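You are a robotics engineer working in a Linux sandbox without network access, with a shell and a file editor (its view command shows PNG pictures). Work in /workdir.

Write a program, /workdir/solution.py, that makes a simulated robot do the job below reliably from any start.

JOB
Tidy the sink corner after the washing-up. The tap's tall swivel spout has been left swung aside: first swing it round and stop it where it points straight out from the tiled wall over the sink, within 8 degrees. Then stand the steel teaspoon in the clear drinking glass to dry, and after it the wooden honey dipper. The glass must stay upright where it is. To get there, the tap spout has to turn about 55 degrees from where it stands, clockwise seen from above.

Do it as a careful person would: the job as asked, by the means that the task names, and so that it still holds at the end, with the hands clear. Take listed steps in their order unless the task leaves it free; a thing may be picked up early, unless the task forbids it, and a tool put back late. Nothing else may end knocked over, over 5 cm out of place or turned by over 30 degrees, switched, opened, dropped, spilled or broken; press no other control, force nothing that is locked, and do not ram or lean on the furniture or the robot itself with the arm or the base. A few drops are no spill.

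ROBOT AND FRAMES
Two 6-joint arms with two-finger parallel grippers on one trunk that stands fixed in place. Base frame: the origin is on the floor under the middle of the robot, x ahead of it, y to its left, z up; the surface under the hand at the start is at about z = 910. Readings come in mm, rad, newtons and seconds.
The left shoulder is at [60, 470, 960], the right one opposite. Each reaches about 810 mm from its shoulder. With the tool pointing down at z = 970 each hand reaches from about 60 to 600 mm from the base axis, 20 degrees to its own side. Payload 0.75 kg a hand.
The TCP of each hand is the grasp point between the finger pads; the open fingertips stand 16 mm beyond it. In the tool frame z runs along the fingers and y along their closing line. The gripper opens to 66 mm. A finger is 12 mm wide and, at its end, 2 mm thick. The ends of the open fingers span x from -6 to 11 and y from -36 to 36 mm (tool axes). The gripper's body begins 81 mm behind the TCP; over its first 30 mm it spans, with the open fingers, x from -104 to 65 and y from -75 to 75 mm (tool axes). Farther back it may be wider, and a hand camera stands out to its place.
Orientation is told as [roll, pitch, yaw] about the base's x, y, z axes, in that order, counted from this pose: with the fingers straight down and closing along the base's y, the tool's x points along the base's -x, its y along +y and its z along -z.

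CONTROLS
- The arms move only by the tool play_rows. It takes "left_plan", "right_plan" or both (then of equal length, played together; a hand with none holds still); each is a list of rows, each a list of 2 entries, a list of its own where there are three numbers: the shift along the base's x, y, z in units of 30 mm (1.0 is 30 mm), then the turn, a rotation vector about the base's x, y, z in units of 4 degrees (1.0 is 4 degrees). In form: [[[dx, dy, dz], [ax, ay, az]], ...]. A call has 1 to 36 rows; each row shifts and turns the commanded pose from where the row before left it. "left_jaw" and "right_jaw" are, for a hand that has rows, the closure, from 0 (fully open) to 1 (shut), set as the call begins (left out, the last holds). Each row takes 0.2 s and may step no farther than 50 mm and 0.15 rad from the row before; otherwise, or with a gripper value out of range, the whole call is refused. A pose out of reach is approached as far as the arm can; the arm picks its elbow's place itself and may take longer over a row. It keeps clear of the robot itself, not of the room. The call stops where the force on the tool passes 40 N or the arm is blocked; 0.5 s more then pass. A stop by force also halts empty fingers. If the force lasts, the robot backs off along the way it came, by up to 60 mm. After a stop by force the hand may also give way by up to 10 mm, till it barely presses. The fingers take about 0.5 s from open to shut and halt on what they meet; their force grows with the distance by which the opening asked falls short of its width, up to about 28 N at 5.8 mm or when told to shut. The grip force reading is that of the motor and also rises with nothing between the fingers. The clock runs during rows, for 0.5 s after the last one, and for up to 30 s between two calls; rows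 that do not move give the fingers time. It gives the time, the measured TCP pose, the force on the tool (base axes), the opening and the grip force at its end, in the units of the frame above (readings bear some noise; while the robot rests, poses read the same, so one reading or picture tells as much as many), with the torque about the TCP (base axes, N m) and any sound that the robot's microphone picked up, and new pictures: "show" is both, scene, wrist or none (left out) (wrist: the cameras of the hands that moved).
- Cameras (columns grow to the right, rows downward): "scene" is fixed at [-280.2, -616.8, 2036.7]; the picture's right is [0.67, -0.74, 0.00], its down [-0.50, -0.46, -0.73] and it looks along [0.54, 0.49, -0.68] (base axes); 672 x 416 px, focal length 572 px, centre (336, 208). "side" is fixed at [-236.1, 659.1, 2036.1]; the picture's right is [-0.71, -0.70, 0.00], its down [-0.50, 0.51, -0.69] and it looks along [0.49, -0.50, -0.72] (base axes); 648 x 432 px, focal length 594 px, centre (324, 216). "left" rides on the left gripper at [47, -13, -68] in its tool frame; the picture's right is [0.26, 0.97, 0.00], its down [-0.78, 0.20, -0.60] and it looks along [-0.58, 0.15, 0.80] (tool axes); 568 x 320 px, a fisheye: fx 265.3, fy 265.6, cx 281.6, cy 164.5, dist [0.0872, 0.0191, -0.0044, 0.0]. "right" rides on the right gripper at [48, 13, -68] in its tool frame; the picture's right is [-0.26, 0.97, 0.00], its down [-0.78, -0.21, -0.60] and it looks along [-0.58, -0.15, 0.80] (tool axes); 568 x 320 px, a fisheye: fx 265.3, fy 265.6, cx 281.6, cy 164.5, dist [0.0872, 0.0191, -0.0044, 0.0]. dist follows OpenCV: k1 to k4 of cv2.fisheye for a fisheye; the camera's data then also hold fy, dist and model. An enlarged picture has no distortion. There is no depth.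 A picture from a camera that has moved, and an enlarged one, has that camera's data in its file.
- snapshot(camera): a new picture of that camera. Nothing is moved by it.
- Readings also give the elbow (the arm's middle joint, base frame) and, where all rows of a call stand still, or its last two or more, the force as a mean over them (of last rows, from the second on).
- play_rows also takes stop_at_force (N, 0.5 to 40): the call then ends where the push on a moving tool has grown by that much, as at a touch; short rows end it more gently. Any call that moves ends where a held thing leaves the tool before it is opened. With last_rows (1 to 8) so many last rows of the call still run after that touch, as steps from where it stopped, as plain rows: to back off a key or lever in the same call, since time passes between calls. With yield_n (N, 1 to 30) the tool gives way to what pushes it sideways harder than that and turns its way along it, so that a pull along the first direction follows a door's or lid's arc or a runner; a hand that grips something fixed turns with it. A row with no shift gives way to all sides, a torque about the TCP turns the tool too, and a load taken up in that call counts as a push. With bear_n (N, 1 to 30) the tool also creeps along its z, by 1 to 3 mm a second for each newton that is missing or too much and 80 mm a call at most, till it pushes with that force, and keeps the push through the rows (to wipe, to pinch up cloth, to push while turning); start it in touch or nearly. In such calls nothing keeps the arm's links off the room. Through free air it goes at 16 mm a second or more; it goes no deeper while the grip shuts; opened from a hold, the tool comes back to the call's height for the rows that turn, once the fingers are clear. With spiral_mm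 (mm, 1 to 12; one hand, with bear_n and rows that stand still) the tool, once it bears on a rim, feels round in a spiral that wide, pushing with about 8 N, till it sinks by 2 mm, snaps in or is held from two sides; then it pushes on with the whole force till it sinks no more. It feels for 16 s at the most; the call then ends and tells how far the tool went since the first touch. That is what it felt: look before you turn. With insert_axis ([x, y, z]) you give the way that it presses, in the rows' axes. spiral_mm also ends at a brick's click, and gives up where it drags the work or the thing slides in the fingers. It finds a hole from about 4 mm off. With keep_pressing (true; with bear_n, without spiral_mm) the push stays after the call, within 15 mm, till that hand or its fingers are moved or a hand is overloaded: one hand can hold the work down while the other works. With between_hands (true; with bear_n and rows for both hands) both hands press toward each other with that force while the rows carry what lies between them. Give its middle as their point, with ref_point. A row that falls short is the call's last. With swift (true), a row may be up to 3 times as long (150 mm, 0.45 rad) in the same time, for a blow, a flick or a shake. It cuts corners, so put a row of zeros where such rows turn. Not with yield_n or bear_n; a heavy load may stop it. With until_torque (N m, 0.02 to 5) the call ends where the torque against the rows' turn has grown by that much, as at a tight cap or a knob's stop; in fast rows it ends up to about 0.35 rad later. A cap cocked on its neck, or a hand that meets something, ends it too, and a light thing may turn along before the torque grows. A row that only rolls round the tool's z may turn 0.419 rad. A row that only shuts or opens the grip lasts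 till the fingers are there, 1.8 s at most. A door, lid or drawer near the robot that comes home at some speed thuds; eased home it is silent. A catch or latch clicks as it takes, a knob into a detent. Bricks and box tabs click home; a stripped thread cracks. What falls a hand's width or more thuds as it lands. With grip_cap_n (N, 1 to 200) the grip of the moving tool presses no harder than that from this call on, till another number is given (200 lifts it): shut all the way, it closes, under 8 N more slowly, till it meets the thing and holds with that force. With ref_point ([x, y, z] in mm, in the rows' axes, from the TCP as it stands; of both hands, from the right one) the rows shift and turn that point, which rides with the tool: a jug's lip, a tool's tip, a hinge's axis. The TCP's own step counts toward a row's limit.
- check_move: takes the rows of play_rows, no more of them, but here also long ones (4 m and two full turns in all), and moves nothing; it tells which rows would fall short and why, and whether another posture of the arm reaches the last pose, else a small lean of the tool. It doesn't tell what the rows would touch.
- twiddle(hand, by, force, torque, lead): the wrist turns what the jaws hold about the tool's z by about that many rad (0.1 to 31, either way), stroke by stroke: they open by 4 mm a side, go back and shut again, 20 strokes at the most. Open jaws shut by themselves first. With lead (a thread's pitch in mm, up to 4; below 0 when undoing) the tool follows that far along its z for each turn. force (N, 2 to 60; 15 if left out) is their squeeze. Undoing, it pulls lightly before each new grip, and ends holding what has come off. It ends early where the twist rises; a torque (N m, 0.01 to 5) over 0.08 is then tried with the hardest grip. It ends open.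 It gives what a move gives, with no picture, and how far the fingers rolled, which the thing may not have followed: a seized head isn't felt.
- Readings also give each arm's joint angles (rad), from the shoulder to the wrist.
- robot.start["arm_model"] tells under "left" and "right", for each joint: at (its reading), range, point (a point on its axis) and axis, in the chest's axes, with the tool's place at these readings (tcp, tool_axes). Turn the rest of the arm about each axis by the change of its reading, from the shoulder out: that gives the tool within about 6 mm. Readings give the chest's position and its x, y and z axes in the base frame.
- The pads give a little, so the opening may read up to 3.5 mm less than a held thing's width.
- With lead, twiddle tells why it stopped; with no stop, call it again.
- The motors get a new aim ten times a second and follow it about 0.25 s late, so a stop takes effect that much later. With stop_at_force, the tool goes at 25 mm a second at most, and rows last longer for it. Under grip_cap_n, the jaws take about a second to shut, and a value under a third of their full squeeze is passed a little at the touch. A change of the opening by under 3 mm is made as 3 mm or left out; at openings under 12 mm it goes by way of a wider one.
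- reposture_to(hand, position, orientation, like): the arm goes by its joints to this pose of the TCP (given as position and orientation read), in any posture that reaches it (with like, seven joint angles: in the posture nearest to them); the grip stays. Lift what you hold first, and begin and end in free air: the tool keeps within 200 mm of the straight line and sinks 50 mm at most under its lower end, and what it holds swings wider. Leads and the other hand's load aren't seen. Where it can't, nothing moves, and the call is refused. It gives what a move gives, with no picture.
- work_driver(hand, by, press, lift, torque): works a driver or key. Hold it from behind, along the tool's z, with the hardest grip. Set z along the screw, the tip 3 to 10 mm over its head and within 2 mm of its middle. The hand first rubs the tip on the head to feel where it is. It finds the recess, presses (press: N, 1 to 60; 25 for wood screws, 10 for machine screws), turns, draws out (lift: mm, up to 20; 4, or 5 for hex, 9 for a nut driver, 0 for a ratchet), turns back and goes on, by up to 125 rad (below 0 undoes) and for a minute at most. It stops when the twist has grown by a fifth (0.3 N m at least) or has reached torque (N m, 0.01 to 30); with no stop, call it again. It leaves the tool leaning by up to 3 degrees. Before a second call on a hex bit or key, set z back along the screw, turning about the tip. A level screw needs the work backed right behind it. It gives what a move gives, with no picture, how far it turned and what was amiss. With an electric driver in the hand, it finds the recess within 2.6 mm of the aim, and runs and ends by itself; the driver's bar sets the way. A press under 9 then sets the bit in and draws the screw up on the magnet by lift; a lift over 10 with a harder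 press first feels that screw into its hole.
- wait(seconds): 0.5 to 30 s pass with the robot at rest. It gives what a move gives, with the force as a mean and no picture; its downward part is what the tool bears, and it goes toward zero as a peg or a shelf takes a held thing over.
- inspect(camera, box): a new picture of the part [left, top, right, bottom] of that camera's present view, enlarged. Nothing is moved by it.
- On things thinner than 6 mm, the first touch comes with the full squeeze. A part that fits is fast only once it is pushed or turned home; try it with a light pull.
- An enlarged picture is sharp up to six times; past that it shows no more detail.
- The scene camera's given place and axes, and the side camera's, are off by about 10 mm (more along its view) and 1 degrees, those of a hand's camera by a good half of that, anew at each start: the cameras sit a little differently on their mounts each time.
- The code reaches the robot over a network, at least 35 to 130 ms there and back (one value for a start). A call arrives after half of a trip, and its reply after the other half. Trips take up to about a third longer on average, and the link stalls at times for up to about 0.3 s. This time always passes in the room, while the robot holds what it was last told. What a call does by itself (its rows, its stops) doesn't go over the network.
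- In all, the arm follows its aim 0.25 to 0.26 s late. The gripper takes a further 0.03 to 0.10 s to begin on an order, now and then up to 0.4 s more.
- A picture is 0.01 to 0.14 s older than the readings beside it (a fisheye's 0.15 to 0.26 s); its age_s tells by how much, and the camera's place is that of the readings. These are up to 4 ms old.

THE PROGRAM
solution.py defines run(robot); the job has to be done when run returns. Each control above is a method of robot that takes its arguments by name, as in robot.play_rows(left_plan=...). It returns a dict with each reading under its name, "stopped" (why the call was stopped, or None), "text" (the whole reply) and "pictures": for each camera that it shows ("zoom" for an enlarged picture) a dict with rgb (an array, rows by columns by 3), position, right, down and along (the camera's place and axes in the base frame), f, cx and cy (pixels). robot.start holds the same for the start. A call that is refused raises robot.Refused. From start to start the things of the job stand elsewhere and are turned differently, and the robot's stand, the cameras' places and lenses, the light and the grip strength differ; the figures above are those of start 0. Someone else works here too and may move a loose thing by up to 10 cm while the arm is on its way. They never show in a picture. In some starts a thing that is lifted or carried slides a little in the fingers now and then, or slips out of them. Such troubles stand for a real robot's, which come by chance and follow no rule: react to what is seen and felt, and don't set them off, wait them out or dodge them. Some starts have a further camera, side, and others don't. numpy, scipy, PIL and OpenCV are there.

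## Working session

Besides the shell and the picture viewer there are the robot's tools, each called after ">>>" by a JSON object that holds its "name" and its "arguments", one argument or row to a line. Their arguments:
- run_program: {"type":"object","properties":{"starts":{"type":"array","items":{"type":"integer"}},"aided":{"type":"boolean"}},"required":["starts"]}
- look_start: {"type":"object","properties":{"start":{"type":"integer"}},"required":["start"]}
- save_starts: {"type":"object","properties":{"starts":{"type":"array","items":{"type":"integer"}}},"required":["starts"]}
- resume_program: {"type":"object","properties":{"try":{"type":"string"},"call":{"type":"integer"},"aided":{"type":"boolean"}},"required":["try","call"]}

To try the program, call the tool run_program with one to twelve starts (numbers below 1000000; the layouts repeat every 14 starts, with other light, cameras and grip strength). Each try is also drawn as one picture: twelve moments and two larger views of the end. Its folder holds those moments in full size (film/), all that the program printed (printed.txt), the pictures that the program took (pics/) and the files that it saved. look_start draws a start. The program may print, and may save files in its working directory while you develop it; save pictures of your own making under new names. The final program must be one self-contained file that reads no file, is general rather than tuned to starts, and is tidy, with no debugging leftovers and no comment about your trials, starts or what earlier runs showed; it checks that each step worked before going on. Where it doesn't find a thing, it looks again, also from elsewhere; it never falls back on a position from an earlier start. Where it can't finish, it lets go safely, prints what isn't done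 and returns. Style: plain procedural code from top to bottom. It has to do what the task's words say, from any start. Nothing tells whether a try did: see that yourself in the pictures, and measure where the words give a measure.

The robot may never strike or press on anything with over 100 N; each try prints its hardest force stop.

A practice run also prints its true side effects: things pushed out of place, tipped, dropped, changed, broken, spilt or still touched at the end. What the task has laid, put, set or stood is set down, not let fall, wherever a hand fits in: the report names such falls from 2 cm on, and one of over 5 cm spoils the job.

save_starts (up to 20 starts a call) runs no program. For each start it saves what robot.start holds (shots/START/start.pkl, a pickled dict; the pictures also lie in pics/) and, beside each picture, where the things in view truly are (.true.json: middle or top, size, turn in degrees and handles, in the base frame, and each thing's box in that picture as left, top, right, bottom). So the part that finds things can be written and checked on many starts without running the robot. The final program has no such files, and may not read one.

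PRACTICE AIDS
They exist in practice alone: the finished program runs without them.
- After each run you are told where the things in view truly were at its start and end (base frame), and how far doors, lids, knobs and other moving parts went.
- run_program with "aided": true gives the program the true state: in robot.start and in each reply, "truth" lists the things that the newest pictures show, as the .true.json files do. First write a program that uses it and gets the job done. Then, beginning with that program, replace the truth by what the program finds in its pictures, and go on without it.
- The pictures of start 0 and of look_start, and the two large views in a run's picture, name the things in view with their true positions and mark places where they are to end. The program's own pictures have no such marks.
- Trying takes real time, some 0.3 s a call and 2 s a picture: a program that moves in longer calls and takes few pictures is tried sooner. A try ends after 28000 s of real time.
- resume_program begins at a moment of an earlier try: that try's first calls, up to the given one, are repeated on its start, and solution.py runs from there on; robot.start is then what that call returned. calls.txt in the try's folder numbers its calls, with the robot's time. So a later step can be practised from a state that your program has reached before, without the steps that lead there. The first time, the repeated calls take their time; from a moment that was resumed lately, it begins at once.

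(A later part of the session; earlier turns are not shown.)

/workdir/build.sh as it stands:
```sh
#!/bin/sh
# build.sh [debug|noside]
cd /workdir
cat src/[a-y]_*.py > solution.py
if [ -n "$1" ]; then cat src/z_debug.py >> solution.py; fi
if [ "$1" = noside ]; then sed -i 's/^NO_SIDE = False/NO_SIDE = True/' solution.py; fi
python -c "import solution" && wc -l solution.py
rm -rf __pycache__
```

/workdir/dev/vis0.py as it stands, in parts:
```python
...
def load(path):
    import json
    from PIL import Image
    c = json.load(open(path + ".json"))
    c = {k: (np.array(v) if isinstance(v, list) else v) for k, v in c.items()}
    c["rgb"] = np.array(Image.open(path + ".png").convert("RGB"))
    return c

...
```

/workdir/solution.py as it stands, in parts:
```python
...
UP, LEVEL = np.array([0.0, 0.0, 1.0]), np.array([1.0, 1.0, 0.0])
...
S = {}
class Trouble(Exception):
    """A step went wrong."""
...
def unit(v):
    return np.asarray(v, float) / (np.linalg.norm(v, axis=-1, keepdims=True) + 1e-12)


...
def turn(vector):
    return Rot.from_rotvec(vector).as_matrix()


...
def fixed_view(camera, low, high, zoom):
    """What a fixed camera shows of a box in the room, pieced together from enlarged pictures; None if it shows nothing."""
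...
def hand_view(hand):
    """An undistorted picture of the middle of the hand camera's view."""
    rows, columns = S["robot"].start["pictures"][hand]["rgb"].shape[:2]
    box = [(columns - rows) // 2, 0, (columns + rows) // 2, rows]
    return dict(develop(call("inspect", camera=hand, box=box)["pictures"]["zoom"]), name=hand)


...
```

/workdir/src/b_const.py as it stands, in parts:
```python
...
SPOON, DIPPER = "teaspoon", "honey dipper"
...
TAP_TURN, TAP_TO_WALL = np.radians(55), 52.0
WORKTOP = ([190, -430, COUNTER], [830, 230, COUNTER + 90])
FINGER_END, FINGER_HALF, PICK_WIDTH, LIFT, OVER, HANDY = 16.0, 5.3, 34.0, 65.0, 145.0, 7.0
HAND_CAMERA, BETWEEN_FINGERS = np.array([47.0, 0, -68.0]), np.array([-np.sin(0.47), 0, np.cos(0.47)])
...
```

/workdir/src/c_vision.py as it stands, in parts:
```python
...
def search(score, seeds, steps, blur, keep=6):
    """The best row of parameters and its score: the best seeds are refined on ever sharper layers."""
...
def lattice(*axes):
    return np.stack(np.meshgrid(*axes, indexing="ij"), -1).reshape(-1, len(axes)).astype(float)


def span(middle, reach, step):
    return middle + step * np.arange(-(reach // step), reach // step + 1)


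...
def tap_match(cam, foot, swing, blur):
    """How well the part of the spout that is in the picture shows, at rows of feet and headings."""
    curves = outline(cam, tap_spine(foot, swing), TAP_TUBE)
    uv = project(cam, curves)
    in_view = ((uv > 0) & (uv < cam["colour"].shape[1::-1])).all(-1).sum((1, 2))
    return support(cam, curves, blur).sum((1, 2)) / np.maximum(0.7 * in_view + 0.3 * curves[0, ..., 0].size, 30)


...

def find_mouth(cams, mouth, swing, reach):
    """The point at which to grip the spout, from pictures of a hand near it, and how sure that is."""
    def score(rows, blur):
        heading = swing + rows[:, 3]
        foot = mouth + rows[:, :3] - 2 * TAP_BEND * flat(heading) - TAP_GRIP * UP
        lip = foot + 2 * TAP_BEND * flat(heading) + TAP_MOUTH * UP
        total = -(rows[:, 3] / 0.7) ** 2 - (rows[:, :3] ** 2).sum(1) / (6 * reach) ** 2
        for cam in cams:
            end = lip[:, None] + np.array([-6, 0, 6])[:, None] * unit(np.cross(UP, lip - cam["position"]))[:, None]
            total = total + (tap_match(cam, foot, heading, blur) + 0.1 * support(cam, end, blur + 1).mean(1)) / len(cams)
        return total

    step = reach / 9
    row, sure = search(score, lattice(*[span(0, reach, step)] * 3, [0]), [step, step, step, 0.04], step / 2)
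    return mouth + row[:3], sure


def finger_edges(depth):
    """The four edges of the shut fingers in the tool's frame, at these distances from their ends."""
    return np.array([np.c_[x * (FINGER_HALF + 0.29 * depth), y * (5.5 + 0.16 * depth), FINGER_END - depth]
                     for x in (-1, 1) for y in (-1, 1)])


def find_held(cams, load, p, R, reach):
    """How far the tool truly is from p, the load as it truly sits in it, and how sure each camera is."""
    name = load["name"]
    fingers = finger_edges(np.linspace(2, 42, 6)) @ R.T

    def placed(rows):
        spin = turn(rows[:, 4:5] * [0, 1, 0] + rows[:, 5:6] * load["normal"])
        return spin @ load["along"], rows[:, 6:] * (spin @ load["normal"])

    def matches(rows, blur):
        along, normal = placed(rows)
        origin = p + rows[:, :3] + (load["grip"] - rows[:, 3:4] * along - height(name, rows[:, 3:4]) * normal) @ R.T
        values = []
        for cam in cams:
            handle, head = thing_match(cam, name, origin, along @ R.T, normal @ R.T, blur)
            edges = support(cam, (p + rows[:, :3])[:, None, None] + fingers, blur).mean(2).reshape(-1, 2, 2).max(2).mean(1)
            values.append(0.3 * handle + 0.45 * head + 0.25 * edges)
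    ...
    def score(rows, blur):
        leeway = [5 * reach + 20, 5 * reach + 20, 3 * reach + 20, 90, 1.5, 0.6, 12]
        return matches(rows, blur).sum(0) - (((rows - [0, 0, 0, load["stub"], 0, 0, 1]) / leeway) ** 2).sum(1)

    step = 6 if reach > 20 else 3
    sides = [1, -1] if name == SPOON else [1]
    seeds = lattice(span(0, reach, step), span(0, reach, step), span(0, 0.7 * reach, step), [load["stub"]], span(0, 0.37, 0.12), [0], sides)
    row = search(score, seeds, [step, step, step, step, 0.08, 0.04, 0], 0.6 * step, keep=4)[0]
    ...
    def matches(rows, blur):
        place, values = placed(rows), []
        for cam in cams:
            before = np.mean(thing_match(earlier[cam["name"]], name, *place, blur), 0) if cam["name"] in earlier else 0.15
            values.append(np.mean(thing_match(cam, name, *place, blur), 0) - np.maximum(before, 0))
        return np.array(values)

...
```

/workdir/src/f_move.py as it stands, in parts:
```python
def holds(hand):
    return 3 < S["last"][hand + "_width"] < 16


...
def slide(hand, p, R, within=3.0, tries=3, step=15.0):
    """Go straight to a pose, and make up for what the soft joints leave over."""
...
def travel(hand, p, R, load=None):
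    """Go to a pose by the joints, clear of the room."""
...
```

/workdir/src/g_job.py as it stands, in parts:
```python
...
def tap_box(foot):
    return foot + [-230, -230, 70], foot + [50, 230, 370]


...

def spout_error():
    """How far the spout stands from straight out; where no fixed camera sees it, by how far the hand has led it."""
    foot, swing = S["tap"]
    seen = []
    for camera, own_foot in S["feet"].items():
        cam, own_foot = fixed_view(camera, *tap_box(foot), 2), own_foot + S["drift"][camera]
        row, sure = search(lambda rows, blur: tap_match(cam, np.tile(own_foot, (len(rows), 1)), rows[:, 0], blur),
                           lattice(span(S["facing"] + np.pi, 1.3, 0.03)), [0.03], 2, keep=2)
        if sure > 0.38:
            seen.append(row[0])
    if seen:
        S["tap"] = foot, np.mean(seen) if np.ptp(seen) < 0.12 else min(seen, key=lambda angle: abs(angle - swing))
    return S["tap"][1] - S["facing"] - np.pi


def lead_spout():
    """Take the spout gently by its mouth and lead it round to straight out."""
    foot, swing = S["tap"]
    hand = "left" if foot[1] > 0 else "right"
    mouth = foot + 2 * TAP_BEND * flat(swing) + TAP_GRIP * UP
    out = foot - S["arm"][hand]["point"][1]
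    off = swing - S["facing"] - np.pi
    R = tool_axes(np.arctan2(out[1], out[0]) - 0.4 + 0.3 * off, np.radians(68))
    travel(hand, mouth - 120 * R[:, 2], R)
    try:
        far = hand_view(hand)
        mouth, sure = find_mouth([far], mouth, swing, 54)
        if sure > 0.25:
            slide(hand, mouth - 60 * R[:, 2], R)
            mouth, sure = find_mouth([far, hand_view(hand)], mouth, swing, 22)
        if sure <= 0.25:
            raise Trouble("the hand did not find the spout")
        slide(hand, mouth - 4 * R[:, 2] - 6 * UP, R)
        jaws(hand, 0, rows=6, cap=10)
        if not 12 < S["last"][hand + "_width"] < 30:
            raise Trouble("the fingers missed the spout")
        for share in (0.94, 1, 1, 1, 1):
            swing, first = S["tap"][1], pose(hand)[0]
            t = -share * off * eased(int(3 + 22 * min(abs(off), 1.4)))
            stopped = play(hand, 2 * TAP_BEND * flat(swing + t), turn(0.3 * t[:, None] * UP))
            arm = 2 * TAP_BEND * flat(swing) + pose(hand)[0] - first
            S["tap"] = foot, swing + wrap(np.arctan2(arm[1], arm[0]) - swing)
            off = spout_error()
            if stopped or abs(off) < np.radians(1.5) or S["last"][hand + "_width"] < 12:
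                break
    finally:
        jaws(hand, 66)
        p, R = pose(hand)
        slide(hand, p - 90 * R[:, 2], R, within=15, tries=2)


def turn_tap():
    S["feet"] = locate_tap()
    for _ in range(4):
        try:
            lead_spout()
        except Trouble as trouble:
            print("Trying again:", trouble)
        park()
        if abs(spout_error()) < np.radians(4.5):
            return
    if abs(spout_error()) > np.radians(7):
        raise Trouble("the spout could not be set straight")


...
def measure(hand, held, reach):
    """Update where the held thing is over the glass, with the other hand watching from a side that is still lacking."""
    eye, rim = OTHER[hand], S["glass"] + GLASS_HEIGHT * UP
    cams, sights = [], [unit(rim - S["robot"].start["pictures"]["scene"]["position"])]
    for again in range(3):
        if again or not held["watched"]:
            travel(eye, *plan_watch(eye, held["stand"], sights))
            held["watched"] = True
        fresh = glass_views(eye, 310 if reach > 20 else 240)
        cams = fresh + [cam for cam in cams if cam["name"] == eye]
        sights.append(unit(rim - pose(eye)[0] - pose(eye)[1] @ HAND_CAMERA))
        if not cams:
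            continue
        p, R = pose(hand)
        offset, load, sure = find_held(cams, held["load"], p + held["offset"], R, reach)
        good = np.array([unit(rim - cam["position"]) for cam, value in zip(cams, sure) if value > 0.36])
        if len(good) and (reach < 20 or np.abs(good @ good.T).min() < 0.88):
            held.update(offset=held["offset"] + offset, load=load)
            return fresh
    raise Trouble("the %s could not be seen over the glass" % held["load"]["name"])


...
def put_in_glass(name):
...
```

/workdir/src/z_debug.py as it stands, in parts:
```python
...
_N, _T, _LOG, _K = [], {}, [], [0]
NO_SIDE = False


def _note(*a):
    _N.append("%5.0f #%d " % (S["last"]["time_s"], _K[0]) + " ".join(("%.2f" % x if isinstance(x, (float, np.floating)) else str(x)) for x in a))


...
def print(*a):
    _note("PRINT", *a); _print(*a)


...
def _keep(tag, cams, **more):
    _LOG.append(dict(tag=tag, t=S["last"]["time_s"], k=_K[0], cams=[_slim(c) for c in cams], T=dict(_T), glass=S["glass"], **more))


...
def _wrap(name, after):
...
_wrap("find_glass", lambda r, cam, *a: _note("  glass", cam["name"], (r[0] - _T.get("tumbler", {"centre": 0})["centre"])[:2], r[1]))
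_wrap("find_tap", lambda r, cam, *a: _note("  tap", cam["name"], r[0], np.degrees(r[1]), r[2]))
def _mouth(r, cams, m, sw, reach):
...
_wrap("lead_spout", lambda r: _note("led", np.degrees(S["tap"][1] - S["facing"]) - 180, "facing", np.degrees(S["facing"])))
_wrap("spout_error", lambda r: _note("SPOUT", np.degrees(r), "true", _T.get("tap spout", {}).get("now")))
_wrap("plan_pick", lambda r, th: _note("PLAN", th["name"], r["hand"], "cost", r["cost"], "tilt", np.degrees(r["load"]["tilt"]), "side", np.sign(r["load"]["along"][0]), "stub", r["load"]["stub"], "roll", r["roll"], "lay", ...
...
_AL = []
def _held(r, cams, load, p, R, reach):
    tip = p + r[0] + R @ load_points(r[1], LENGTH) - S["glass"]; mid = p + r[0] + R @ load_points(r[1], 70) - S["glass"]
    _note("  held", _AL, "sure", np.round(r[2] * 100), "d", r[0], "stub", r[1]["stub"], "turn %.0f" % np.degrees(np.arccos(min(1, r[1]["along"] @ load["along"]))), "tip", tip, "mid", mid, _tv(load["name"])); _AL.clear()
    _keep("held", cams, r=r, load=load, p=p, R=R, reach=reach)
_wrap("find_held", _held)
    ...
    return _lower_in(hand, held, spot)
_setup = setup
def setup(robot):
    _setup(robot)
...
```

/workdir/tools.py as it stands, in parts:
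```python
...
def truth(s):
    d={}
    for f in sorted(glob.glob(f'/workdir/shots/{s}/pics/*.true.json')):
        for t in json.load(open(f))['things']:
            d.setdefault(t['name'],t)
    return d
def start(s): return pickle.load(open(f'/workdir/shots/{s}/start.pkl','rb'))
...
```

```bash
cd /workdir; python - <<'E'
import re
def sub(f,a,b):
    s=open(f).read(); assert s.count(a)==1,(f,a,s.count(a)); open(f,'w').write(s.replace(a,b))
sub('src/f_move.py','return 3 < S["last"][hand + "_width"] < 16','return 0.8 < S["last"][hand + "_width"] < 16')
sub('src/c_vision.py','''def find_held(cams, load, p, R, reach):
    """How far the tool truly is from p, the load as it truly sits in it, and how sure each camera is."""
    name = load["name"]
    fingers = finger_edges(np.linspace(2, 42, 6)) @ R.T

    def placed(rows):
        spin = turn(rows[:, 4:5] * [0, 1, 0] + rows[:, 5:6] * load["normal"])
        return spin @ load["along"], rows[:, 6:] * (spin @ load["normal"])
''','''def find_held(cams, load, p, R, width, reach):
    """How far the tool truly is from p, the load as it truly sits in it, and how sure each camera is."""
    name, closing = load["name"], np.array([0, 1.0, 0])
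    fingers = finger_edges(np.linspace(2, 42, 6), width) @ R.T
    square = unit(np.cross(load["along"], closing))

    def placed(rows):
        spin = turn(rows[:, 4:5] * closing + rows[:, 5:6] * square)
        return spin @ load["along"], spin @ (square if width > ON_EDGE else np.cross(square, load["along"])) * rows[:, 6:]
''')
sub('src/c_vision.py','''        leeway = [5 * reach + 20, 5 * reach + 20, 3 * reach + 20, 90, 1.5, 0.6, 12]
        return matches(rows, blur).sum(0) - (((rows - [0, 0, 0, load["stub"], 0, 0, 1]) / leeway) ** 2).sum(1)

    step = 6 if reach > 20 else 3
    sides = [1, -1] if name == SPOON else [1]
''','''        leeway = [5 * reach + 20, 5 * reach + 20, 3 * reach + 20, 90, 1.5, 0.6 if width > ON_EDGE else 1.2, 12]
        return matches(rows, blur).sum(0) - (((rows - [0, 0, 0, load["stub"], 0, 0, side]) / leeway) ** 2).sum(1)

    step, side = 6 if reach > 20 else 3, np.sign(square @ load["normal"])
    sides = [1, -1] if name == SPOON else [side]
''')
sub('src/c_vision.py','''def finger_edges(depth):
    """The four edges of the shut fingers in the tool's frame, at these distances from their ends."""
    return np.array([np.c_[x * (FINGER_HALF + 0.29 * depth), y * (5.5 + 0.16 * depth), FINGER_END - depth]''','''def finger_edges(depth, width=7.0):
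    """The four edges of the fingers in the tool's frame, at these distances from their ends."""
    return np.array([np.c_[x * (FINGER_HALF + 0.29 * depth), y * (width / 2 + 2 + 0.16 * depth), FINGER_END - depth]''')
sub('src/b_const.py','FINGER_END, FINGER_HALF,','ON_EDGE = 4.0\nFINGER_END, FINGER_HALF,')
sub('src/g_job.py','p + held["offset"], R, reach)','p + held["offset"], R, S["last"][hand + "_width"], reach)')
sub('src/z_debug.py','def _held(r, cams, load, p, R, reach):','def _held(r, cams, load, p, R, width, reach):')
sub('src/z_debug.py','p=p, R=R, reach=reach)','p=p, R=R, reach=reach, width=width)')
sub('src/z_debug.py','_note("  held", _AL,','_note("  held", width, _AL,')
sub('src/g_job.py','''def spout_error():
    """How far the spout stands from straight out; where no fixed camera sees it, by how far the hand has led it."""
    foot, swing = S["tap"]
    seen = []
    for camera, own_foot in S["feet"].items():
        cam, own_foot = fixed_view(camera, *tap_box(foot), 2), own_foot + S["drift"][camera]
        row, sure = search(lambda rows, blur: tap_match(cam, np.tile(own_foot, (len(rows), 1)), rows[:, 0], blur),
                           lattice(span(S["facing"] + np.pi, 1.3, 0.03)), [0.03], 2, keep=2)
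        if sure > 0.38:
            seen.append(row[0])
''','''def spout_error(reach):
    """How far the spout stands from straight out, looking that far round from where the hand has led it."""
    foot, swing = S["tap"]
    seen = []
    for camera, own_foot in S["feet"].items():
        heading, sure = find_swing(fixed_view(camera, *tap_box(foot), 2), own_foot + S["drift"][camera], swing, reach)
        if sure > 0.38:
            seen.append(heading)
''')
sub('src/c_vision.py','''def find_mouth(''','''def find_swing(cam, foot, swing, reach):
    """The heading of the spout on that foot, within reach of the given one, and how sure that is."""
    def score(rows, blur):
        doubt = (rows[:, 1] / 100) ** 2 + 0.1 * np.minimum((rows[:, 0] / 0.4) ** 2, 1)
        return tap_match(cam, foot + rows[:, 1:] * UP, swing + rows[:, 0], blur) - doubt

    row, sure = search(score, lattice(np.arange(-0.24, reach, 0.03), span(0, 16, 4)), [0.03, 3], 2, keep=3)
    return swing + row[0], sure


def find_mouth(''')
sub('src/g_job.py','''    travel(hand, mouth - 120 * R[:, 2], R)
    try:
        far = hand_view(hand)
        mouth, sure = find_mouth([far], mouth, swing, 54)
        if sure > 0.25:
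            slide(hand, mouth - 60 * R[:, 2], R)
            mouth, sure = find_mouth([far, hand_view(hand)], mouth, swing, 22)
        if sure <= 0.25:
            raise Trouble("the hand did not find the spout")
        slide(hand, mouth - 4 * R[:, 2] - 6 * UP, R)
''','''    travel(hand, mouth - 170 * R[:, 2], R)
    try:
        cams = []
        for reach, back in ((81, 110), (36, 60), (22, 4)):
            cams = cams[-1:] + [hand_view(hand)]
            mouth, sure = find_mouth(cams, mouth, swing, reach)
            if sure < 0.25:
                raise Trouble("the hand did not find the spout")
            slide(hand, mouth - back * R[:, 2] - 6 * UP, R, within=2 + back / 15)
''')
sub('src/g_job.py','off = spout_error()','off = spout_error(0.25)')
sub('src/g_job.py','if abs(spout_error()) < np.radians(4.5):\n            return\n    if abs(spout_error()) > np.radians(7):','off = abs(spout_error(TAP_TURN + 0.25))\n        if off < np.radians(4.5):\n            return\n    if off > np.radians(7):')
sub('src/z_debug.py','_wrap("spout_error", lambda r:','_wrap("find_swing", lambda r, cam, foot, swing, reach: (_note("  swing", cam["name"], np.degrees(r[0]) - 180, r[1], "led", np.degrees(swing) - 180), _keep("swing", [cam], foot=foot, swing=swing, reach=reach, facing=S["facing"])))\n_wrap("spout_error", lambda r, reach:')
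sub('src/z_debug.py','_wrap("find_tap", lambda r, cam, *a: _note("  tap", cam["name"], r[0], np.degrees(r[1]), r[2]))','_wrap("find_tap", lambda r, cam, *a: (_note("  tap", cam["name"], r[0], np.degrees(r[1]), r[2]), _keep("tap", [cam], r=r)))')
sub('src/z_debug.py','NO_SIDE = False\n','NO_SIDE = False\nTAP_ONLY = False\n')
sub('src/z_debug.py','_setup = setup\n','if TAP_ONLY:\n    def put_in_glass(name): pass\n_setup = setup\n')
sub('build.sh','python -c','if [ "$1" = tap ]; then sed -i \'s/^TAP_ONLY = False/TAP_ONLY = True/\' solution.py; fi\npython -c')
E
./build.sh tap; python - <<'E'
import tools
for s in range(34):
    st=tools.start(s); print(s,[(k,[round(v) for v in c['position']]) for k,c in st['pictures'].items() if k in('scene','side')],tools.truth(s)['tap spout']['pivot'][:2])
E
```

```text
1386 solution.py
0 [('scene', [-280, -617, 2037]), ('side', [-236, 659, 2036])] [778.0, 295.0]
1 [('scene', [295, 533, 1890]), ('side', [-418, 582, 1943])] [778.0, 345.0]
2 [('scene', [265, 710, 1718]), ('side', [-401, 560, 1971])] [778.0, 345.0]
3 [('scene', [-258, 830, 1834]), ('side', [362, -622, 1829])] [778.0, 345.0]
4 [('scene', [-247, 762, 1904]), ('side', [446, -746, 1720])] [778.0, 345.0]
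5 [('scene', [696, 736, 1623]), ('side', [715, -726, 1624])] [778.0, 345.0]
6 [('scene', [511, 694, 1742]), ('side', [523, -567, 1861])] [778.0, 345.0]
7 [('scene', [408, 545, 1901]), ('side', [-108, -596, 1603])] [778.0, 345.0]
8 [('scene', [348, 655, 1796]), ('side', [711, -605, 1768])] [778.0, 295.0]
9 [('scene', [83, 524, 1838]), ('side', [461, -530, 1896])] [778.0, 345.0]
10 [('scene', [-104, -618, 1612]), ('side', [121, 502, 1870])] [778.0, 345.0]
11 [('scene', [461, 587, 1862]), ('side', [366, -646, 1805])] [778.0, 345.0]
12 [('scene', [6, 438, 1852]), ('side', [662, 545, 1850])] [778.0, 345.0]
13 [('scene', [-179, 439, 1769]), ('side', [645, 945, 1995])] [778.0, 395.0]
14 [('scene', [-168, -537, 1649]), ('side', [386, 524, 1900])] [778.0, 295.0]
15 [('scene', [624, -983, 1904]), ('side', [200, 713, 1696])] [778.0, 345.0]
16 [('scene', [-226, 637, 2059]), ('side', [398, 638, 1809])] [778.0, 345.0]
17 [('scene', [140, 575, 1816]), ('side', [465, -636, 1816])] [778.0, 345.0]
18 [('scene', [629, 670, 1790]), ('side', [575, -678, 1791])] [778.0, 345.0]
19 [('scene', [705, -500, 1865]), ('side', [546, 570, 1864])] [778.0, 345.0]
20 [('scene', [170, 514, 1879]), ('side', [704, -710, 1639])] [778.0, 345.0]
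21 [('scene', [358, -547, 1894]), ('side', [294, 538, 1894])] [778.0, 345.0]
22 [('scene', [502, -586, 1851]), ('side', [531, 584, 1851])] [778.0, 295.0]
23 [('scene', [283, 539, 1884]), ('side', [542, -779, 1608])] [778.0, 345.0]
24 [('scene', [-137, 688, 2074]), ('side', [305, -683, 1761])] [778.0, 345.0]
25 [('scene', [95, 608, 1766]), ('side', [480, -680, 1768])] [778.0, 345.0]
26 [('scene', [590, 534, 1880]), ('side', [-13, 368, 1881])] [778.0, 345.0]
27 [('scene', [-78, 405, 1869]), ('side', [632, 731, 1693])] [778.0, 395.0]
28 [('scene', [-93, -463, 1784]), ('side', [135, 612, 1784])] [778.0, 295.0]
29 [('scene', [178, 505, 1888]), ('side', [366, -888, 2050])] [778.0, 345.0]
30 [('scene', [672, -702, 1660]), ('side', [167, 534, 1864])] [778.0, 345.0]
31 [('scene', [171, 576, 1827]), ('side', [437, -626, 1828])] [778.0, 345.0]
32 [('scene', [349, -660, 1807]), ('side', [592, 678, 1790])] [778.0, 345.0]
33 [('scene', [-121, -589, 1626]), ('side', [360, 773, 1653])] [778.0, 345.0]
```

>>> {"name": "run_program", "arguments": {
  "starts": [10,14,28,33,13,5,26,30,15,27,20,1],
  "aided": true
}}

```text
start 10: the program ran to its end; ended at 41 s after 40 calls; force stops 0; side effects: none; picture: runs/011_start10/film.png
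truly, at the start (base frame, mm): tap spout middle [733.0, 281.0, 1182.0], turned to 55.0 degrees (shut 0.0, open 60.0); teaspoon middle [282.0, -126.0, 917.0], turned 4.0 degrees; tumbler middle [484.0, -88.0, 956.0], turned 82.0 degrees; honey dipper middle [452.0, -167.0, 922.0], turned 173.0 degrees; tea towel middle [488.0, -373.0, 913.0], its own corners [[313.0, -271.0, 911.0], [316.0, -276.0, 913.0], [322.0, -274.0, 914.0], [327.0, -274.0, 916.0]], 27% lying open; mini oven temperature dial middle [411.0, 784.0, 1102.0], turned to 0.0 degrees (shut 0.0, open 270.0); mini oven timer dial middle [411.0, 784.0, 1004.0], turned to 0.0 degrees (shut 0.0, open 270.0)
truly, at the end (base frame, mm): tap spout middle [700.0, 344.0, 1182.0], turned to 0.4 degrees (shut 0.0, open 60.0); teaspoon middle [282.0, -126.0, 917.0], turned 4.0 degrees; tumbler middle [484.0, -88.0, 956.0], turned 82.0 degrees; honey dipper middle [452.0, -167.0, 922.0], turned 173.0 degrees; tea towel middle [488.0, -373.0, 913.0], its own corners [[313.0, -271.0, 911.0], [316.0, -276.0, 913.0], [322.0, -274.0, 914.0], [327.0, -274.0, 916.0]], 27% lying open; mini oven timer dial middle [411.0, 784.0, 1004.0], turned to 0.0 degrees (shut 0.0, open 270.0)
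truly, parts that move: tap spout turns from 0 (shut) to 60 (open) degrees: 55 at the start, -2.2 to 55 on the way, 0.4 at the end; mini oven temperature dial turns from 0 (shut) to 270 (open) degrees: 0 at the start, 0 to 0 on the way, 0 at the end; mini oven timer dial turns from 0 (shut) to 270 (open) degrees: 0 at the start, 0 to 0 on the way, 0 at the end; tap lever turns from 0 (shut) to 40 (open) degrees: 0 at the start, 0 to 0 on the way, 0 at the end; washing-up liquid pump slides from 0 (shut) to 13 (open) mm: -0 at the start, -0 to -0 on the way, -0 at the end
Done.

start 14: the program ran to its end; ended at 43 s after 35 calls; force stops 0; side effects: none; picture: runs/011_start14/film.png
truly, at the start (base frame, mm): tap spout middle [733.0, 231.0, 1182.0], turned to 55.0 degrees (shut 0.0, open 60.0); teaspoon middle [283.0, -112.0, 917.0], turned -109.0 degrees; tumbler middle [438.0, -77.0, 956.0], turned -24.0 degrees; honey dipper middle [435.0, -266.0, 922.0], turned -173.0 degrees; mini oven temperature dial middle [411.0, 733.0, 1102.0], turned to 0.0 degrees (shut 0.0, open 270.0); tea towel middle [488.0, -423.0, 913.0], its own corners [[313.0, -321.0, 911.0], [316.0, -326.0, 913.0], [322.0, -324.0, 914.0], [327.0, -324.0, 916.0]], 27% lying open; mini oven timer dial middle [411.0, 733.0, 1004.0], turned to 0.0 degrees (shut 0.0, open 270.0)
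truly, at the end (base frame, mm): tap spout middle [700.0, 296.0, 1182.0], turned to -0.6 degrees (shut 0.0, open 60.0); teaspoon middle [283.0, -112.0, 917.0], turned -109.0 degrees; tumbler middle [438.0, -77.0, 956.0], turned -24.0 degrees; honey dipper middle [435.0, -266.0, 922.0], turned -173.0 degrees; mini oven temperature dial middle [411.0, 733.0, 1102.0], turned to 0.0 degrees (shut 0.0, open 270.0); tea towel middle [488.0, -423.0, 913.0], its own corners [[313.0, -321.0, 911.0], [316.0, -326.0, 913.0], [322.0, -324.0, 914.0], [327.0, -324.0, 916.0]], 27% lying open; mini oven timer dial middle [411.0, 733.0, 1004.0], turned to 0.0 degrees (shut 0.0, open 270.0)
truly, parts that move: tap spout turns from 0 (shut) to 60 (open) degrees: 55 at the start, -3.7 to 55 on the way, -0.6 at the end; mini oven temperature dial turns from 0 (shut) to 270 (open) degrees: 0 at the start, 0 to 0 on the way, 0 at the end; mini oven timer dial turns from 0 (shut) to 270 (open) degrees: 0 at the start, 0 to 0 on the way, 0 at the end; tap lever turns from 0 (shut) to 40 (open) degrees: 0 at the start, 0 to 0 on the way, 0 at the end; washing-up liquid pump slides from 0 (shut) to 13 (open) mm: -0 at the start, -0 to -0 on the way, -0 at the end
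Done.

start 28: the program ran to its end; ended at 38 s after 30 calls; force stops 0; side effects: none; picture: runs/011_start28/film.png
truly, at the start (base frame, mm): tap spout middle [733.0, 231.0, 1182.0], turned to 55.0 degrees (shut 0.0, open 60.0); teaspoon middle [283.0, -112.0, 917.0], turned -109.0 degrees; tumbler middle [438.0, -77.0, 956.0], turned -24.0 degrees; honey dipper middle [435.0, -266.0, 922.0], turned -173.0 degrees; mini oven temperature dial middle [411.0, 733.0, 1102.0], turned to 0.0 degrees (shut 0.0, open 270.0); tea towel middle [488.0, -423.0, 913.0], its own corners [[313.0, -321.0, 911.0], [316.0, -326.0, 913.0], [322.0, -324.0, 914.0], [327.0, -324.0, 916.0]], 27% lying open; mini oven timer dial middle [411.0, 733.0, 1004.0], turned to 0.0 degrees (shut 0.0, open 270.0)
truly, at the end (base frame, mm): tap spout middle [700.0, 296.0, 1182.0], turned to -0.4 degrees (shut 0.0, open 60.0); teaspoon middle [283.0, -112.0, 917.0], turned -109.0 degrees; tumbler middle [438.0, -77.0, 956.0], turned -24.0 degrees; honey dipper middle [435.0, -266.0, 922.0], turned -173.0 degrees; mini oven temperature dial middle [411.0, 733.0, 1102.0], turned to 0.0 degrees (shut 0.0, open 270.0); tea towel middle [488.0, -423.0, 913.0], its own corners [[313.0, -321.0, 911.0], [316.0, -326.0, 913.0], [322.0, -324.0, 914.0], [327.0, -324.0, 916.0]], 27% lying open; mini oven timer dial middle [411.0, 733.0, 1004.0], turned to 0.0 degrees (shut 0.0, open 270.0)
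truly, parts that move: tap spout turns from 0 (shut) to 60 (open) degrees: 55 at the start, -0.4 to 55 on the way, -0.4 at the end; mini oven temperature dial turns from 0 (shut) to 270 (open) degrees: 0 at the start, 0 to 0 on the way, 0 at the end; mini oven timer dial turns from 0 (shut) to 270 (open) degrees: 0 at the start, 0 to 0 on the way, 0 at the end; tap lever turns from 0 (shut) to 40 (open) degrees: 0 at the start, 0 to 0 on the way, 0 at the end; washing-up liquid pump slides from 0 (shut) to 13 (open) mm: -0 at the start, -0 to -0 on the way, -0 at the end
Done.

start 33: the program ran to its end; ended at 36 s after 29 calls; force stops 0; side effects: none; picture: runs/011_start33/film.png
truly, at the start (base frame, mm): tap spout middle [733.0, 281.0, 1182.0], turned to 55.0 degrees (shut 0.0, open 60.0); teaspoon middle [307.0, -153.0, 917.0], turned -40.0 degrees; tumbler middle [548.0, -1.0, 956.0], turned -61.0 degrees; honey dipper middle [512.0, -223.0, 922.0], turned 176.0 degrees; tea towel middle [488.0, -373.0, 913.0], its own corners [[313.0, -271.0, 911.0], [316.0, -276.0, 913.0], [322.0, -274.0, 914.0], [327.0, -274.0, 916.0]], 27% lying open; mini oven temperature dial middle [411.0, 784.0, 1102.0], turned to 0.0 degrees (shut 0.0, open 270.0); mini oven timer dial middle [411.0, 784.0, 1004.0], turned to 0.0 degrees (shut 0.0, open 270.0)
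truly, at the end (base frame, mm): tap spout middle [700.0, 344.0, 1182.0], turned to 0.6 degrees (shut 0.0, open 60.0); teaspoon middle [307.0, -153.0, 917.0], turned -40.0 degrees; tumbler middle [548.0, -1.0, 956.0], turned -61.0 degrees; honey dipper middle [512.0, -223.0, 922.0], turned 176.0 degrees; tea towel middle [488.0, -373.0, 913.0], its own corners [[313.0, -271.0, 911.0], [316.0, -276.0, 913.0], [322.0, -274.0, 914.0], [327.0, -274.0, 916.0]], 27% lying open; mini oven temperature dial middle [411.0, 784.0, 1102.0], turned to 0.0 degrees (shut 0.0, open 270.0); mini oven timer dial middle [411.0, 784.0, 1004.0], turned to 0.0 degrees (shut 0.0, open 270.0)
truly, parts that move: tap spout turns from 0 (shut) to 60 (open) degrees: 55 at the start, 0.6 to 55 on the way, 0.6 at the end; mini oven temperature dial turns from 0 (shut) to 270 (open) degrees: 0 at the start, 0 to 0 on the way, 0 at the end; mini oven timer dial turns from 0 (shut) to 270 (open) degrees: 0 at the start, 0 to 0 on the way, 0 at the end; tap lever turns from 0 (shut) to 40 (open) degrees: 0 at the start, 0 to 0 on the way, 0 at the end; washing-up liquid pump slides from 0 (shut) to 13 (open) mm: -0 at the start, -0 to -0 on the way, -0 at the end
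Done.

start 13: the program ran to its end; ended at 37 s after 34 calls; force stops 0; side effects: none; picture: runs/011_start13/film.png
truly, at the start (base frame, mm): tap spout middle [733.0, 331.0, 1182.0], turned to 55.0 degrees (shut 0.0, open 60.0); teaspoon middle [292.0, -1.0, 917.0], turned -129.0 degrees; tumbler middle [586.0, 61.0, 956.0], turned -44.0 degrees; honey dipper middle [508.0, -103.0, 922.0], turned 108.0 degrees; tea towel middle [488.0, -323.0, 913.0], its own corners [[313.0, -221.0, 911.0], [316.0, -226.0, 913.0], [322.0, -224.0, 914.0], [327.0, -224.0, 916.0]], 27% lying open; mini oven timer dial middle [411.0, 833.0, 1004.0], turned to 0.0 degrees (shut 0.0, open 270.0)
truly, at the end (base frame, mm): tap spout middle [700.0, 396.0, 1182.0], turned to -0.8 degrees (shut 0.0, open 60.0); teaspoon middle [292.0, -1.0, 917.0], turned -129.0 degrees; tumbler middle [586.0, 61.0, 956.0], turned -44.0 degrees; honey dipper middle [508.0, -103.0, 922.0], turned 108.0 degrees; tea towel middle [488.0, -323.0, 913.0], its own corners [[313.0, -221.0, 911.0], [316.0, -226.0, 913.0], [322.0, -224.0, 914.0], [327.0, -224.0, 916.0]], 27% lying open; mini oven timer dial middle [411.0, 833.0, 1004.0], turned to 0.0 degrees (shut 0.0, open 270.0)
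truly, parts that move: tap spout turns from 0 (shut) to 60 (open) degrees: 55 at the start, -0.8 to 55 on the way, -0.8 at the end; mini oven timer dial turns from 0 (shut) to 270 (open) degrees: 0 at the start, 0 to 0 on the way, 0 at the end; tap lever turns from 0 (shut) to 40 (open) degrees: 0 at the start, 0 to 0 on the way, 0 at the end; washing-up liquid pump slides from 0 (shut) to 13 (open) mm: -0 at the start, -0 to -0 on the way, -0 at the end
Done.

start 5: the program ran to its end; ended at 122 s after 109 calls; force stops 0; side effects: none; picture: runs/011_start5/film.png
truly, at the start (base frame, mm): tap spout middle [733.0, 281.0, 1182.0], turned to 55.0 degrees (shut 0.0, open 60.0); teaspoon middle [307.0, -153.0, 917.0], turned -40.0 degrees; tumbler middle [548.0, -1.0, 956.0], turned -61.0 degrees; honey dipper middle [512.0, -223.0, 922.0], turned 176.0 degrees; tea towel middle [488.0, -373.0, 913.0], its own corners [[313.0, -271.0, 911.0], [316.0, -276.0, 913.0], [322.0, -274.0, 914.0], [327.0, -274.0, 916.0]], 27% lying open; mini oven temperature dial middle [411.0, 784.0, 1102.0], turned to 0.0 degrees (shut 0.0, open 270.0); mini oven timer dial middle [411.0, 784.0, 1004.0], turned to 0.0 degrees (shut 0.0, open 270.0)
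truly, at the end (base frame, mm): tap spout middle [733.0, 282.0, 1182.0], turned to 54.4 degrees (shut 0.0, open 60.0); teaspoon middle [307.0, -153.0, 917.0], turned -40.0 degrees; tumbler middle [548.0, -1.0, 956.0], turned -61.0 degrees; honey dipper middle [512.0, -223.0, 922.0], turned 176.0 degrees; tea towel middle [488.0, -373.0, 913.0], its own corners [[313.0, -271.0, 911.0], [316.0, -276.0, 913.0], [322.0, -274.0, 914.0], [327.0, -274.0, 916.0]], 27% lying open; mini oven temperature dial middle [411.0, 784.0, 1102.0], turned to 0.0 degrees (shut 0.0, open 270.0); mini oven timer dial middle [411.0, 784.0, 1004.0], turned to 0.0 degrees (shut 0.0, open 270.0)
truly, parts that move: tap spout turns from 0 (shut) to 60 (open) degrees: 55 at the start, 52.5 to 56.2 on the way, 54.4 at the end; mini oven temperature dial turns from 0 (shut) to 270 (open) degrees: 0 at the start, 0 to 0 on the way, 0 at the end; mini oven timer dial turns from 0 (shut) to 270 (open) degrees: 0 at the start, 0 to 0 on the way, 0 at the end; tap lever turns from 0 (shut) to 40 (open) degrees: 0 at the start, 0 to 0 on the way, 0 at the end; washing-up liquid pump slides from 0 (shut) to 13 (open) mm: -0 at the start, -0 to -0 on the way, -0 at the end
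Trying again: the fingers missed the spout
Gave up: the spout could not be set straight
Not done: swing the spout straight out; stand the teaspoon in the glass; stand the honey dipper in the glass

start 26: the program ran to its end; ended at 36 s after 29 calls; force stops 0; side effects: none; picture: runs/011_start26/film.png
truly, at the start (base frame, mm): tap spout middle [733.0, 281.0, 1182.0], turned to 55.0 degrees (shut 0.0, open 60.0); teaspoon middle [362.0, -90.0, 917.0], turned -177.0 degrees; tumbler middle [507.0, 24.0, 956.0], turned 116.0 degrees; honey dipper middle [548.0, -193.0, 922.0], turned 38.0 degrees; tea towel middle [488.0, -373.0, 913.0], its own corners [[313.0, -271.0, 911.0], [316.0, -276.0, 913.0], [322.0, -274.0, 914.0], [327.0, -274.0, 916.0]], 27% lying open; mini oven timer dial middle [411.0, 784.0, 1004.0], turned to 0.0 degrees (shut 0.0, open 270.0)
truly, at the end (base frame, mm): tap spout middle [700.0, 342.0, 1182.0], turned to 1.9 degrees (shut 0.0, open 60.0); teaspoon middle [362.0, -90.0, 917.0], turned -177.0 degrees; tumbler middle [507.0, 24.0, 956.0], turned 116.0 degrees; honey dipper middle [548.0, -193.0, 922.0], turned 38.0 degrees; tea towel middle [488.0, -373.0, 913.0], its own corners [[313.0, -271.0, 911.0], [316.0, -276.0, 913.0], [322.0, -274.0, 914.0], [327.0, -274.0, 916.0]], 27% lying open; mini oven timer dial middle [411.0, 784.0, 1004.0], turned to 0.0 degrees (shut 0.0, open 270.0)
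truly, parts that move: tap spout turns from 0 (shut) to 60 (open) degrees: 55 at the start, 1.9 to 55 on the way, 1.9 at the end; mini oven timer dial turns from 0 (shut) to 270 (open) degrees: 0 at the start, 0 to 0 on the way, 0 at the end; tap lever turns from 0 (shut) to 40 (open) degrees: 0 at the start, 0 to 0 on the way, 0 at the end; washing-up liquid pump slides from 0 (shut) to 13 (open) mm: -0 at the start, -0 to -0 on the way, -0 at the end
Done.

start 30: the program ran to its end; ended at 40 s after 38 calls; force stops 0; side effects: none; picture: runs/011_start30/film.png
truly, at the start (base frame, mm): tap spout middle [733.0, 281.0, 1182.0], turned to 55.0 degrees (shut 0.0, open 60.0); teaspoon middle [269.0, -125.0, 917.0], turned 54.0 degrees; tumbler middle [271.0, 40.0, 956.0], turned 125.0 degrees; honey dipper middle [428.0, -113.0, 922.0], turned -87.0 degrees; tea towel middle [488.0, -373.0, 913.0], its own corners [[313.0, -271.0, 911.0], [316.0, -276.0, 913.0], [322.0, -274.0, 914.0], [327.0, -274.0, 916.0]], 27% lying open; mini oven temperature dial middle [411.0, 784.0, 1102.0], turned to 0.0 degrees (shut 0.0, open 270.0); mini oven timer dial middle [411.0, 784.0, 1004.0], turned to 0.0 degrees (shut 0.0, open 270.0)
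truly, at the end (base frame, mm): tap spout middle [700.0, 346.0, 1182.0], turned to -0.6 degrees (shut 0.0, open 60.0); teaspoon middle [269.0, -125.0, 917.0], turned 54.0 degrees; tumbler middle [271.0, 40.0, 956.0], turned 125.0 degrees; honey dipper middle [428.0, -113.0, 922.0], turned -87.0 degrees; tea towel middle [488.0, -373.0, 913.0], its own corners [[313.0, -271.0, 911.0], [316.0, -276.0, 913.0], [322.0, -274.0, 914.0], [327.0, -274.0, 916.0]], 27% lying open; mini oven temperature dial middle [411.0, 784.0, 1102.0], turned to 0.0 degrees (shut 0.0, open 270.0); mini oven timer dial middle [411.0, 784.0, 1004.0], turned to 0.0 degrees (shut 0.0, open 270.0)
truly, parts that move: tap spout turns from 0 (shut) to 60 (open) degrees: 55 at the start, -3.6 to 55 on the way, -0.6 at the end; mini oven temperature dial turns from 0 (shut) to 270 (open) degrees: 0 at the start, 0 to 0 on the way, 0 at the end; mini oven timer dial turns from 0 (shut) to 270 (open) degrees: 0 at the start, 0 to 0 on the way, 0 at the end; tap lever turns from 0 (shut) to 40 (open) degrees: 0 at the start, 0 to 0 on the way, 0 at the end; washing-up liquid pump slides from 0 (shut) to 13 (open) mm: -0 at the start, -0 to -0 on the way, -0 at the end
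Done.

start 15: the program ran to its end; ended at 35 s after 29 calls; force stops 0; side effects: none; picture: runs/011_start15/film.png
truly, at the start (base frame, mm): tap spout middle [733.0, 281.0, 1182.0], turned to 55.0 degrees (shut 0.0, open 60.0); teaspoon middle [264.0, 28.0, 917.0], turned -81.0 degrees; tumbler middle [358.0, 22.0, 956.0], turned 50.0 degrees; honey dipper middle [368.0, -120.0, 922.0], turned -158.0 degrees; tea towel middle [488.0, -373.0, 913.0], its own corners [[313.0, -271.0, 911.0], [316.0, -276.0, 913.0], [322.0, -274.0, 914.0], [327.0, -274.0, 916.0]], 27% lying open; mini oven temperature dial middle [411.0, 784.0, 1102.0], turned to 0.0 degrees (shut 0.0, open 270.0); mini oven timer dial middle [411.0, 784.0, 1004.0], turned to 0.0 degrees (shut 0.0, open 270.0)
truly, at the end (base frame, mm): tap spout middle [700.0, 343.0, 1182.0], turned to 1.4 degrees (shut 0.0, open 60.0); teaspoon middle [264.0, 28.0, 917.0], turned -81.0 degrees; tumbler middle [358.0, 22.0, 956.0], turned 50.0 degrees; honey dipper middle [368.0, -120.0, 922.0], turned -158.0 degrees; tea towel middle [488.0, -373.0, 913.0], its own corners [[313.0, -271.0, 911.0], [316.0, -276.0, 913.0], [322.0, -274.0, 914.0], [327.0, -274.0, 916.0]], 27% lying open; mini oven temperature dial middle [411.0, 784.0, 1102.0], turned to 0.0 degrees (shut 0.0, open 270.0); mini oven timer dial middle [411.0, 784.0, 1004.0], turned to 0.0 degrees (shut 0.0, open 270.0)
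truly, parts that move: tap spout turns from 0 (shut) to 60 (open) degrees: 55 at the start, 1.4 to 55 on the way, 1.4 at the end; mini oven temperature dial turns from 0 (shut) to 270 (open) degrees: 0 at the start, 0 to 0 on the way, 0 at the end; mini oven timer dial turns from 0 (shut) to 270 (open) degrees: 0 at the start, 0 to 0 on the way, 0 at the end; tap lever turns from 0 (shut) to 40 (open) degrees: 0 at the start, 0 to 0 on the way, 0 at the end; washing-up liquid pump slides from 0 (shut) to 13 (open) mm: -0 at the start, -0 to -0 on the way, -0 at the end
Done.

start 27: the program ran to its end; ended at 39 s after 41 calls; force stops 0; side effects: none; picture: runs/011_start27/film.png
truly, at the start (base frame, mm): tap spout middle [733.0, 331.0, 1182.0], turned to 55.0 degrees (shut 0.0, open 60.0); teaspoon middle [292.0, -1.0, 917.0], turned -129.0 degrees; tumbler middle [586.0, 61.0, 956.0], turned -44.0 degrees; honey dipper middle [508.0, -103.0, 922.0], turned 108.0 degrees; tea towel middle [488.0, -323.0, 913.0], its own corners [[313.0, -221.0, 911.0], [316.0, -226.0, 913.0], [322.0, -224.0, 914.0], [327.0, -224.0, 916.0]], 27% lying open; mini oven timer dial middle [411.0, 833.0, 1004.0], turned to 0.0 degrees (shut 0.0, open 270.0)
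truly, at the end (base frame, mm): tap spout middle [700.0, 397.0, 1182.0], turned to -1.5 degrees (shut 0.0, open 60.0); teaspoon middle [292.0, -1.0, 917.0], turned -129.0 degrees; tumbler middle [586.0, 61.0, 956.0], turned -44.0 degrees; honey dipper middle [508.0, -103.0, 922.0], turned 108.0 degrees; tea towel middle [488.0, -323.0, 913.0], its own corners [[313.0, -221.0, 911.0], [316.0, -226.0, 913.0], [322.0, -224.0, 914.0], [327.0, -224.0, 916.0]], 27% lying open; mini oven timer dial middle [411.0, 833.0, 1004.0], turned to 0.0 degrees (shut 0.0, open 270.0)
truly, parts that move: tap spout turns from 0 (shut) to 60 (open) degrees: 55 at the start, -1.5 to 55 on the way, -1.5 at the end; mini oven timer dial turns from 0 (shut) to 270 (open) degrees: 0 at the start, 0 to 0 on the way, 0 at the end; tap lever turns from 0 (shut) to 40 (open) degrees: 0 at the start, 0 to 0 on the way, 0 at the end; washing-up liquid pump slides from 0 (shut) to 13 (open) mm: -0 at the start, -0 to -0 on the way, -0 at the end
Done.

start 20: the program ran to its end; ended at 39 s after 35 calls; force stops 0; side effects: none; picture: runs/011_start20/film.png
truly, at the start (base frame, mm): tap spout middle [733.0, 281.0, 1182.0], turned to 55.0 degrees (shut 0.0, open 60.0); teaspoon middle [314.0, -37.0, 917.0], turned -123.0 degrees; tumbler middle [569.0, 3.0, 956.0], turned -81.0 degrees; honey dipper middle [474.0, -196.0, 922.0], turned 6.0 degrees; tea towel middle [488.0, -373.0, 913.0], its own corners [[313.0, -271.0, 911.0], [316.0, -276.0, 913.0], [322.0, -274.0, 914.0], [327.0, -274.0, 916.0]], 27% lying open; mini oven temperature dial middle [411.0, 784.0, 1102.0], turned to 0.0 degrees (shut 0.0, open 270.0); mini oven timer dial middle [411.0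, 784.0, 1004.0], turned to 0.0 degrees (shut 0.0, open 270.0)
truly, at the end (base frame, mm): tap spout middle [700.0, 344.0, 1182.0], turned to 0.9 degrees (shut 0.0, open 60.0); teaspoon middle [314.0, -37.0, 917.0], turned -123.0 degrees; tumbler middle [569.0, 3.0, 956.0], turned -81.0 degrees; honey dipper middle [474.0, -196.0, 922.0], turned 6.0 degrees; tea towel middle [488.0, -373.0, 913.0], its own corners [[313.0, -271.0, 911.0], [316.0, -276.0, 913.0], [322.0, -274.0, 914.0], [327.0, -274.0, 916.0]], 27% lying open; mini oven temperature dial middle [411.0, 784.0, 1102.0], turned to 0.0 degrees (shut 0.0, open 270.0); mini oven timer dial middle [411.0, 784.0, 1004.0], turned to 0.0 degrees (shut 0.0, open 270.0)
truly, parts that move: tap spout turns from 0 (shut) to 60 (open) degrees: 55 at the start, 0.9 to 55 on the way, 0.9 at the end; mini oven temperature dial turns from 0 (shut) to 270 (open) degrees: 0 at the start, 0 to 0 on the way, 0 at the end; mini oven timer dial turns from 0 (shut) to 270 (open) degrees: 0 at the start, 0 to 0 on the way, 0 at the end; tap lever turns from 0 (shut) to 40 (open) degrees: 0 at the start, 0 to 0 on the way, 0 at the end; washing-up liquid pump slides from 0 (shut) to 13 (open) mm: -0 at the start, -0 to -0 on the way, -0 at the end
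Done.

start 1: the program ran to its end; ended at 36 s after 28 calls; force stops 0; side effects: none; picture: runs/011_start1/film.png
truly, at the start (base frame, mm): tap spout middle [733.0, 281.0, 1182.0], turned to 55.0 degrees (shut 0.0, open 60.0); teaspoon middle [264.0, 28.0, 917.0], turned -81.0 degrees; tumbler middle [358.0, 22.0, 956.0], turned 50.0 degrees; honey dipper middle [368.0, -120.0, 922.0], turned -158.0 degrees; tea towel middle [488.0, -373.0, 913.0], its own corners [[313.0, -271.0, 911.0], [316.0, -276.0, 913.0], [322.0, -274.0, 914.0], [327.0, -274.0, 916.0]], 27% lying open; mini oven temperature dial middle [411.0, 784.0, 1102.0], turned to 0.0 degrees (shut 0.0, open 270.0); mini oven timer dial middle [411.0, 784.0, 1004.0], turned to 0.0 degrees (shut 0.0, open 270.0)
truly, at the end (base frame, mm): tap spout middle [700.0, 346.0, 1182.0], turned to -0.8 degrees (shut 0.0, open 60.0); teaspoon middle [264.0, 28.0, 917.0], turned -81.0 degrees; tumbler middle [358.0, 22.0, 956.0], turned 50.0 degrees; honey dipper middle [368.0, -120.0, 922.0], turned -158.0 degrees; tea towel middle [488.0, -373.0, 913.0], its own corners [[313.0, -271.0, 911.0], [316.0, -276.0, 913.0], [322.0, -274.0, 914.0], [327.0, -274.0, 916.0]], 27% lying open; mini oven temperature dial middle [411.0, 784.0, 1102.0], turned to 0.0 degrees (shut 0.0, open 270.0); mini oven timer dial middle [411.0, 784.0, 1004.0], turned to 0.0 degrees (shut 0.0, open 270.0)
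truly, parts that move: tap spout turns from 0 (shut) to 60 (open) degrees: 55 at the start, -0.8 to 55 on the way, -0.8 at the end; mini oven temperature dial turns from 0 (shut) to 270 (open) degrees: 0 at the start, 0 to 0 on the way, 0 at the end; mini oven timer dial turns from 0 (shut) to 270 (open) degrees: 0 at the start, 0 to 0 on the way, 0 at the end; tap lever turns from 0 (shut) to 40 (open) degrees: 0 at the start, 0 to 0 on the way, 0 at the end; washing-up liquid pump slides from 0 (shut) to 13 (open) mm: -0 at the start, -0 to -0 on the way, -0 at the end
Done.
```

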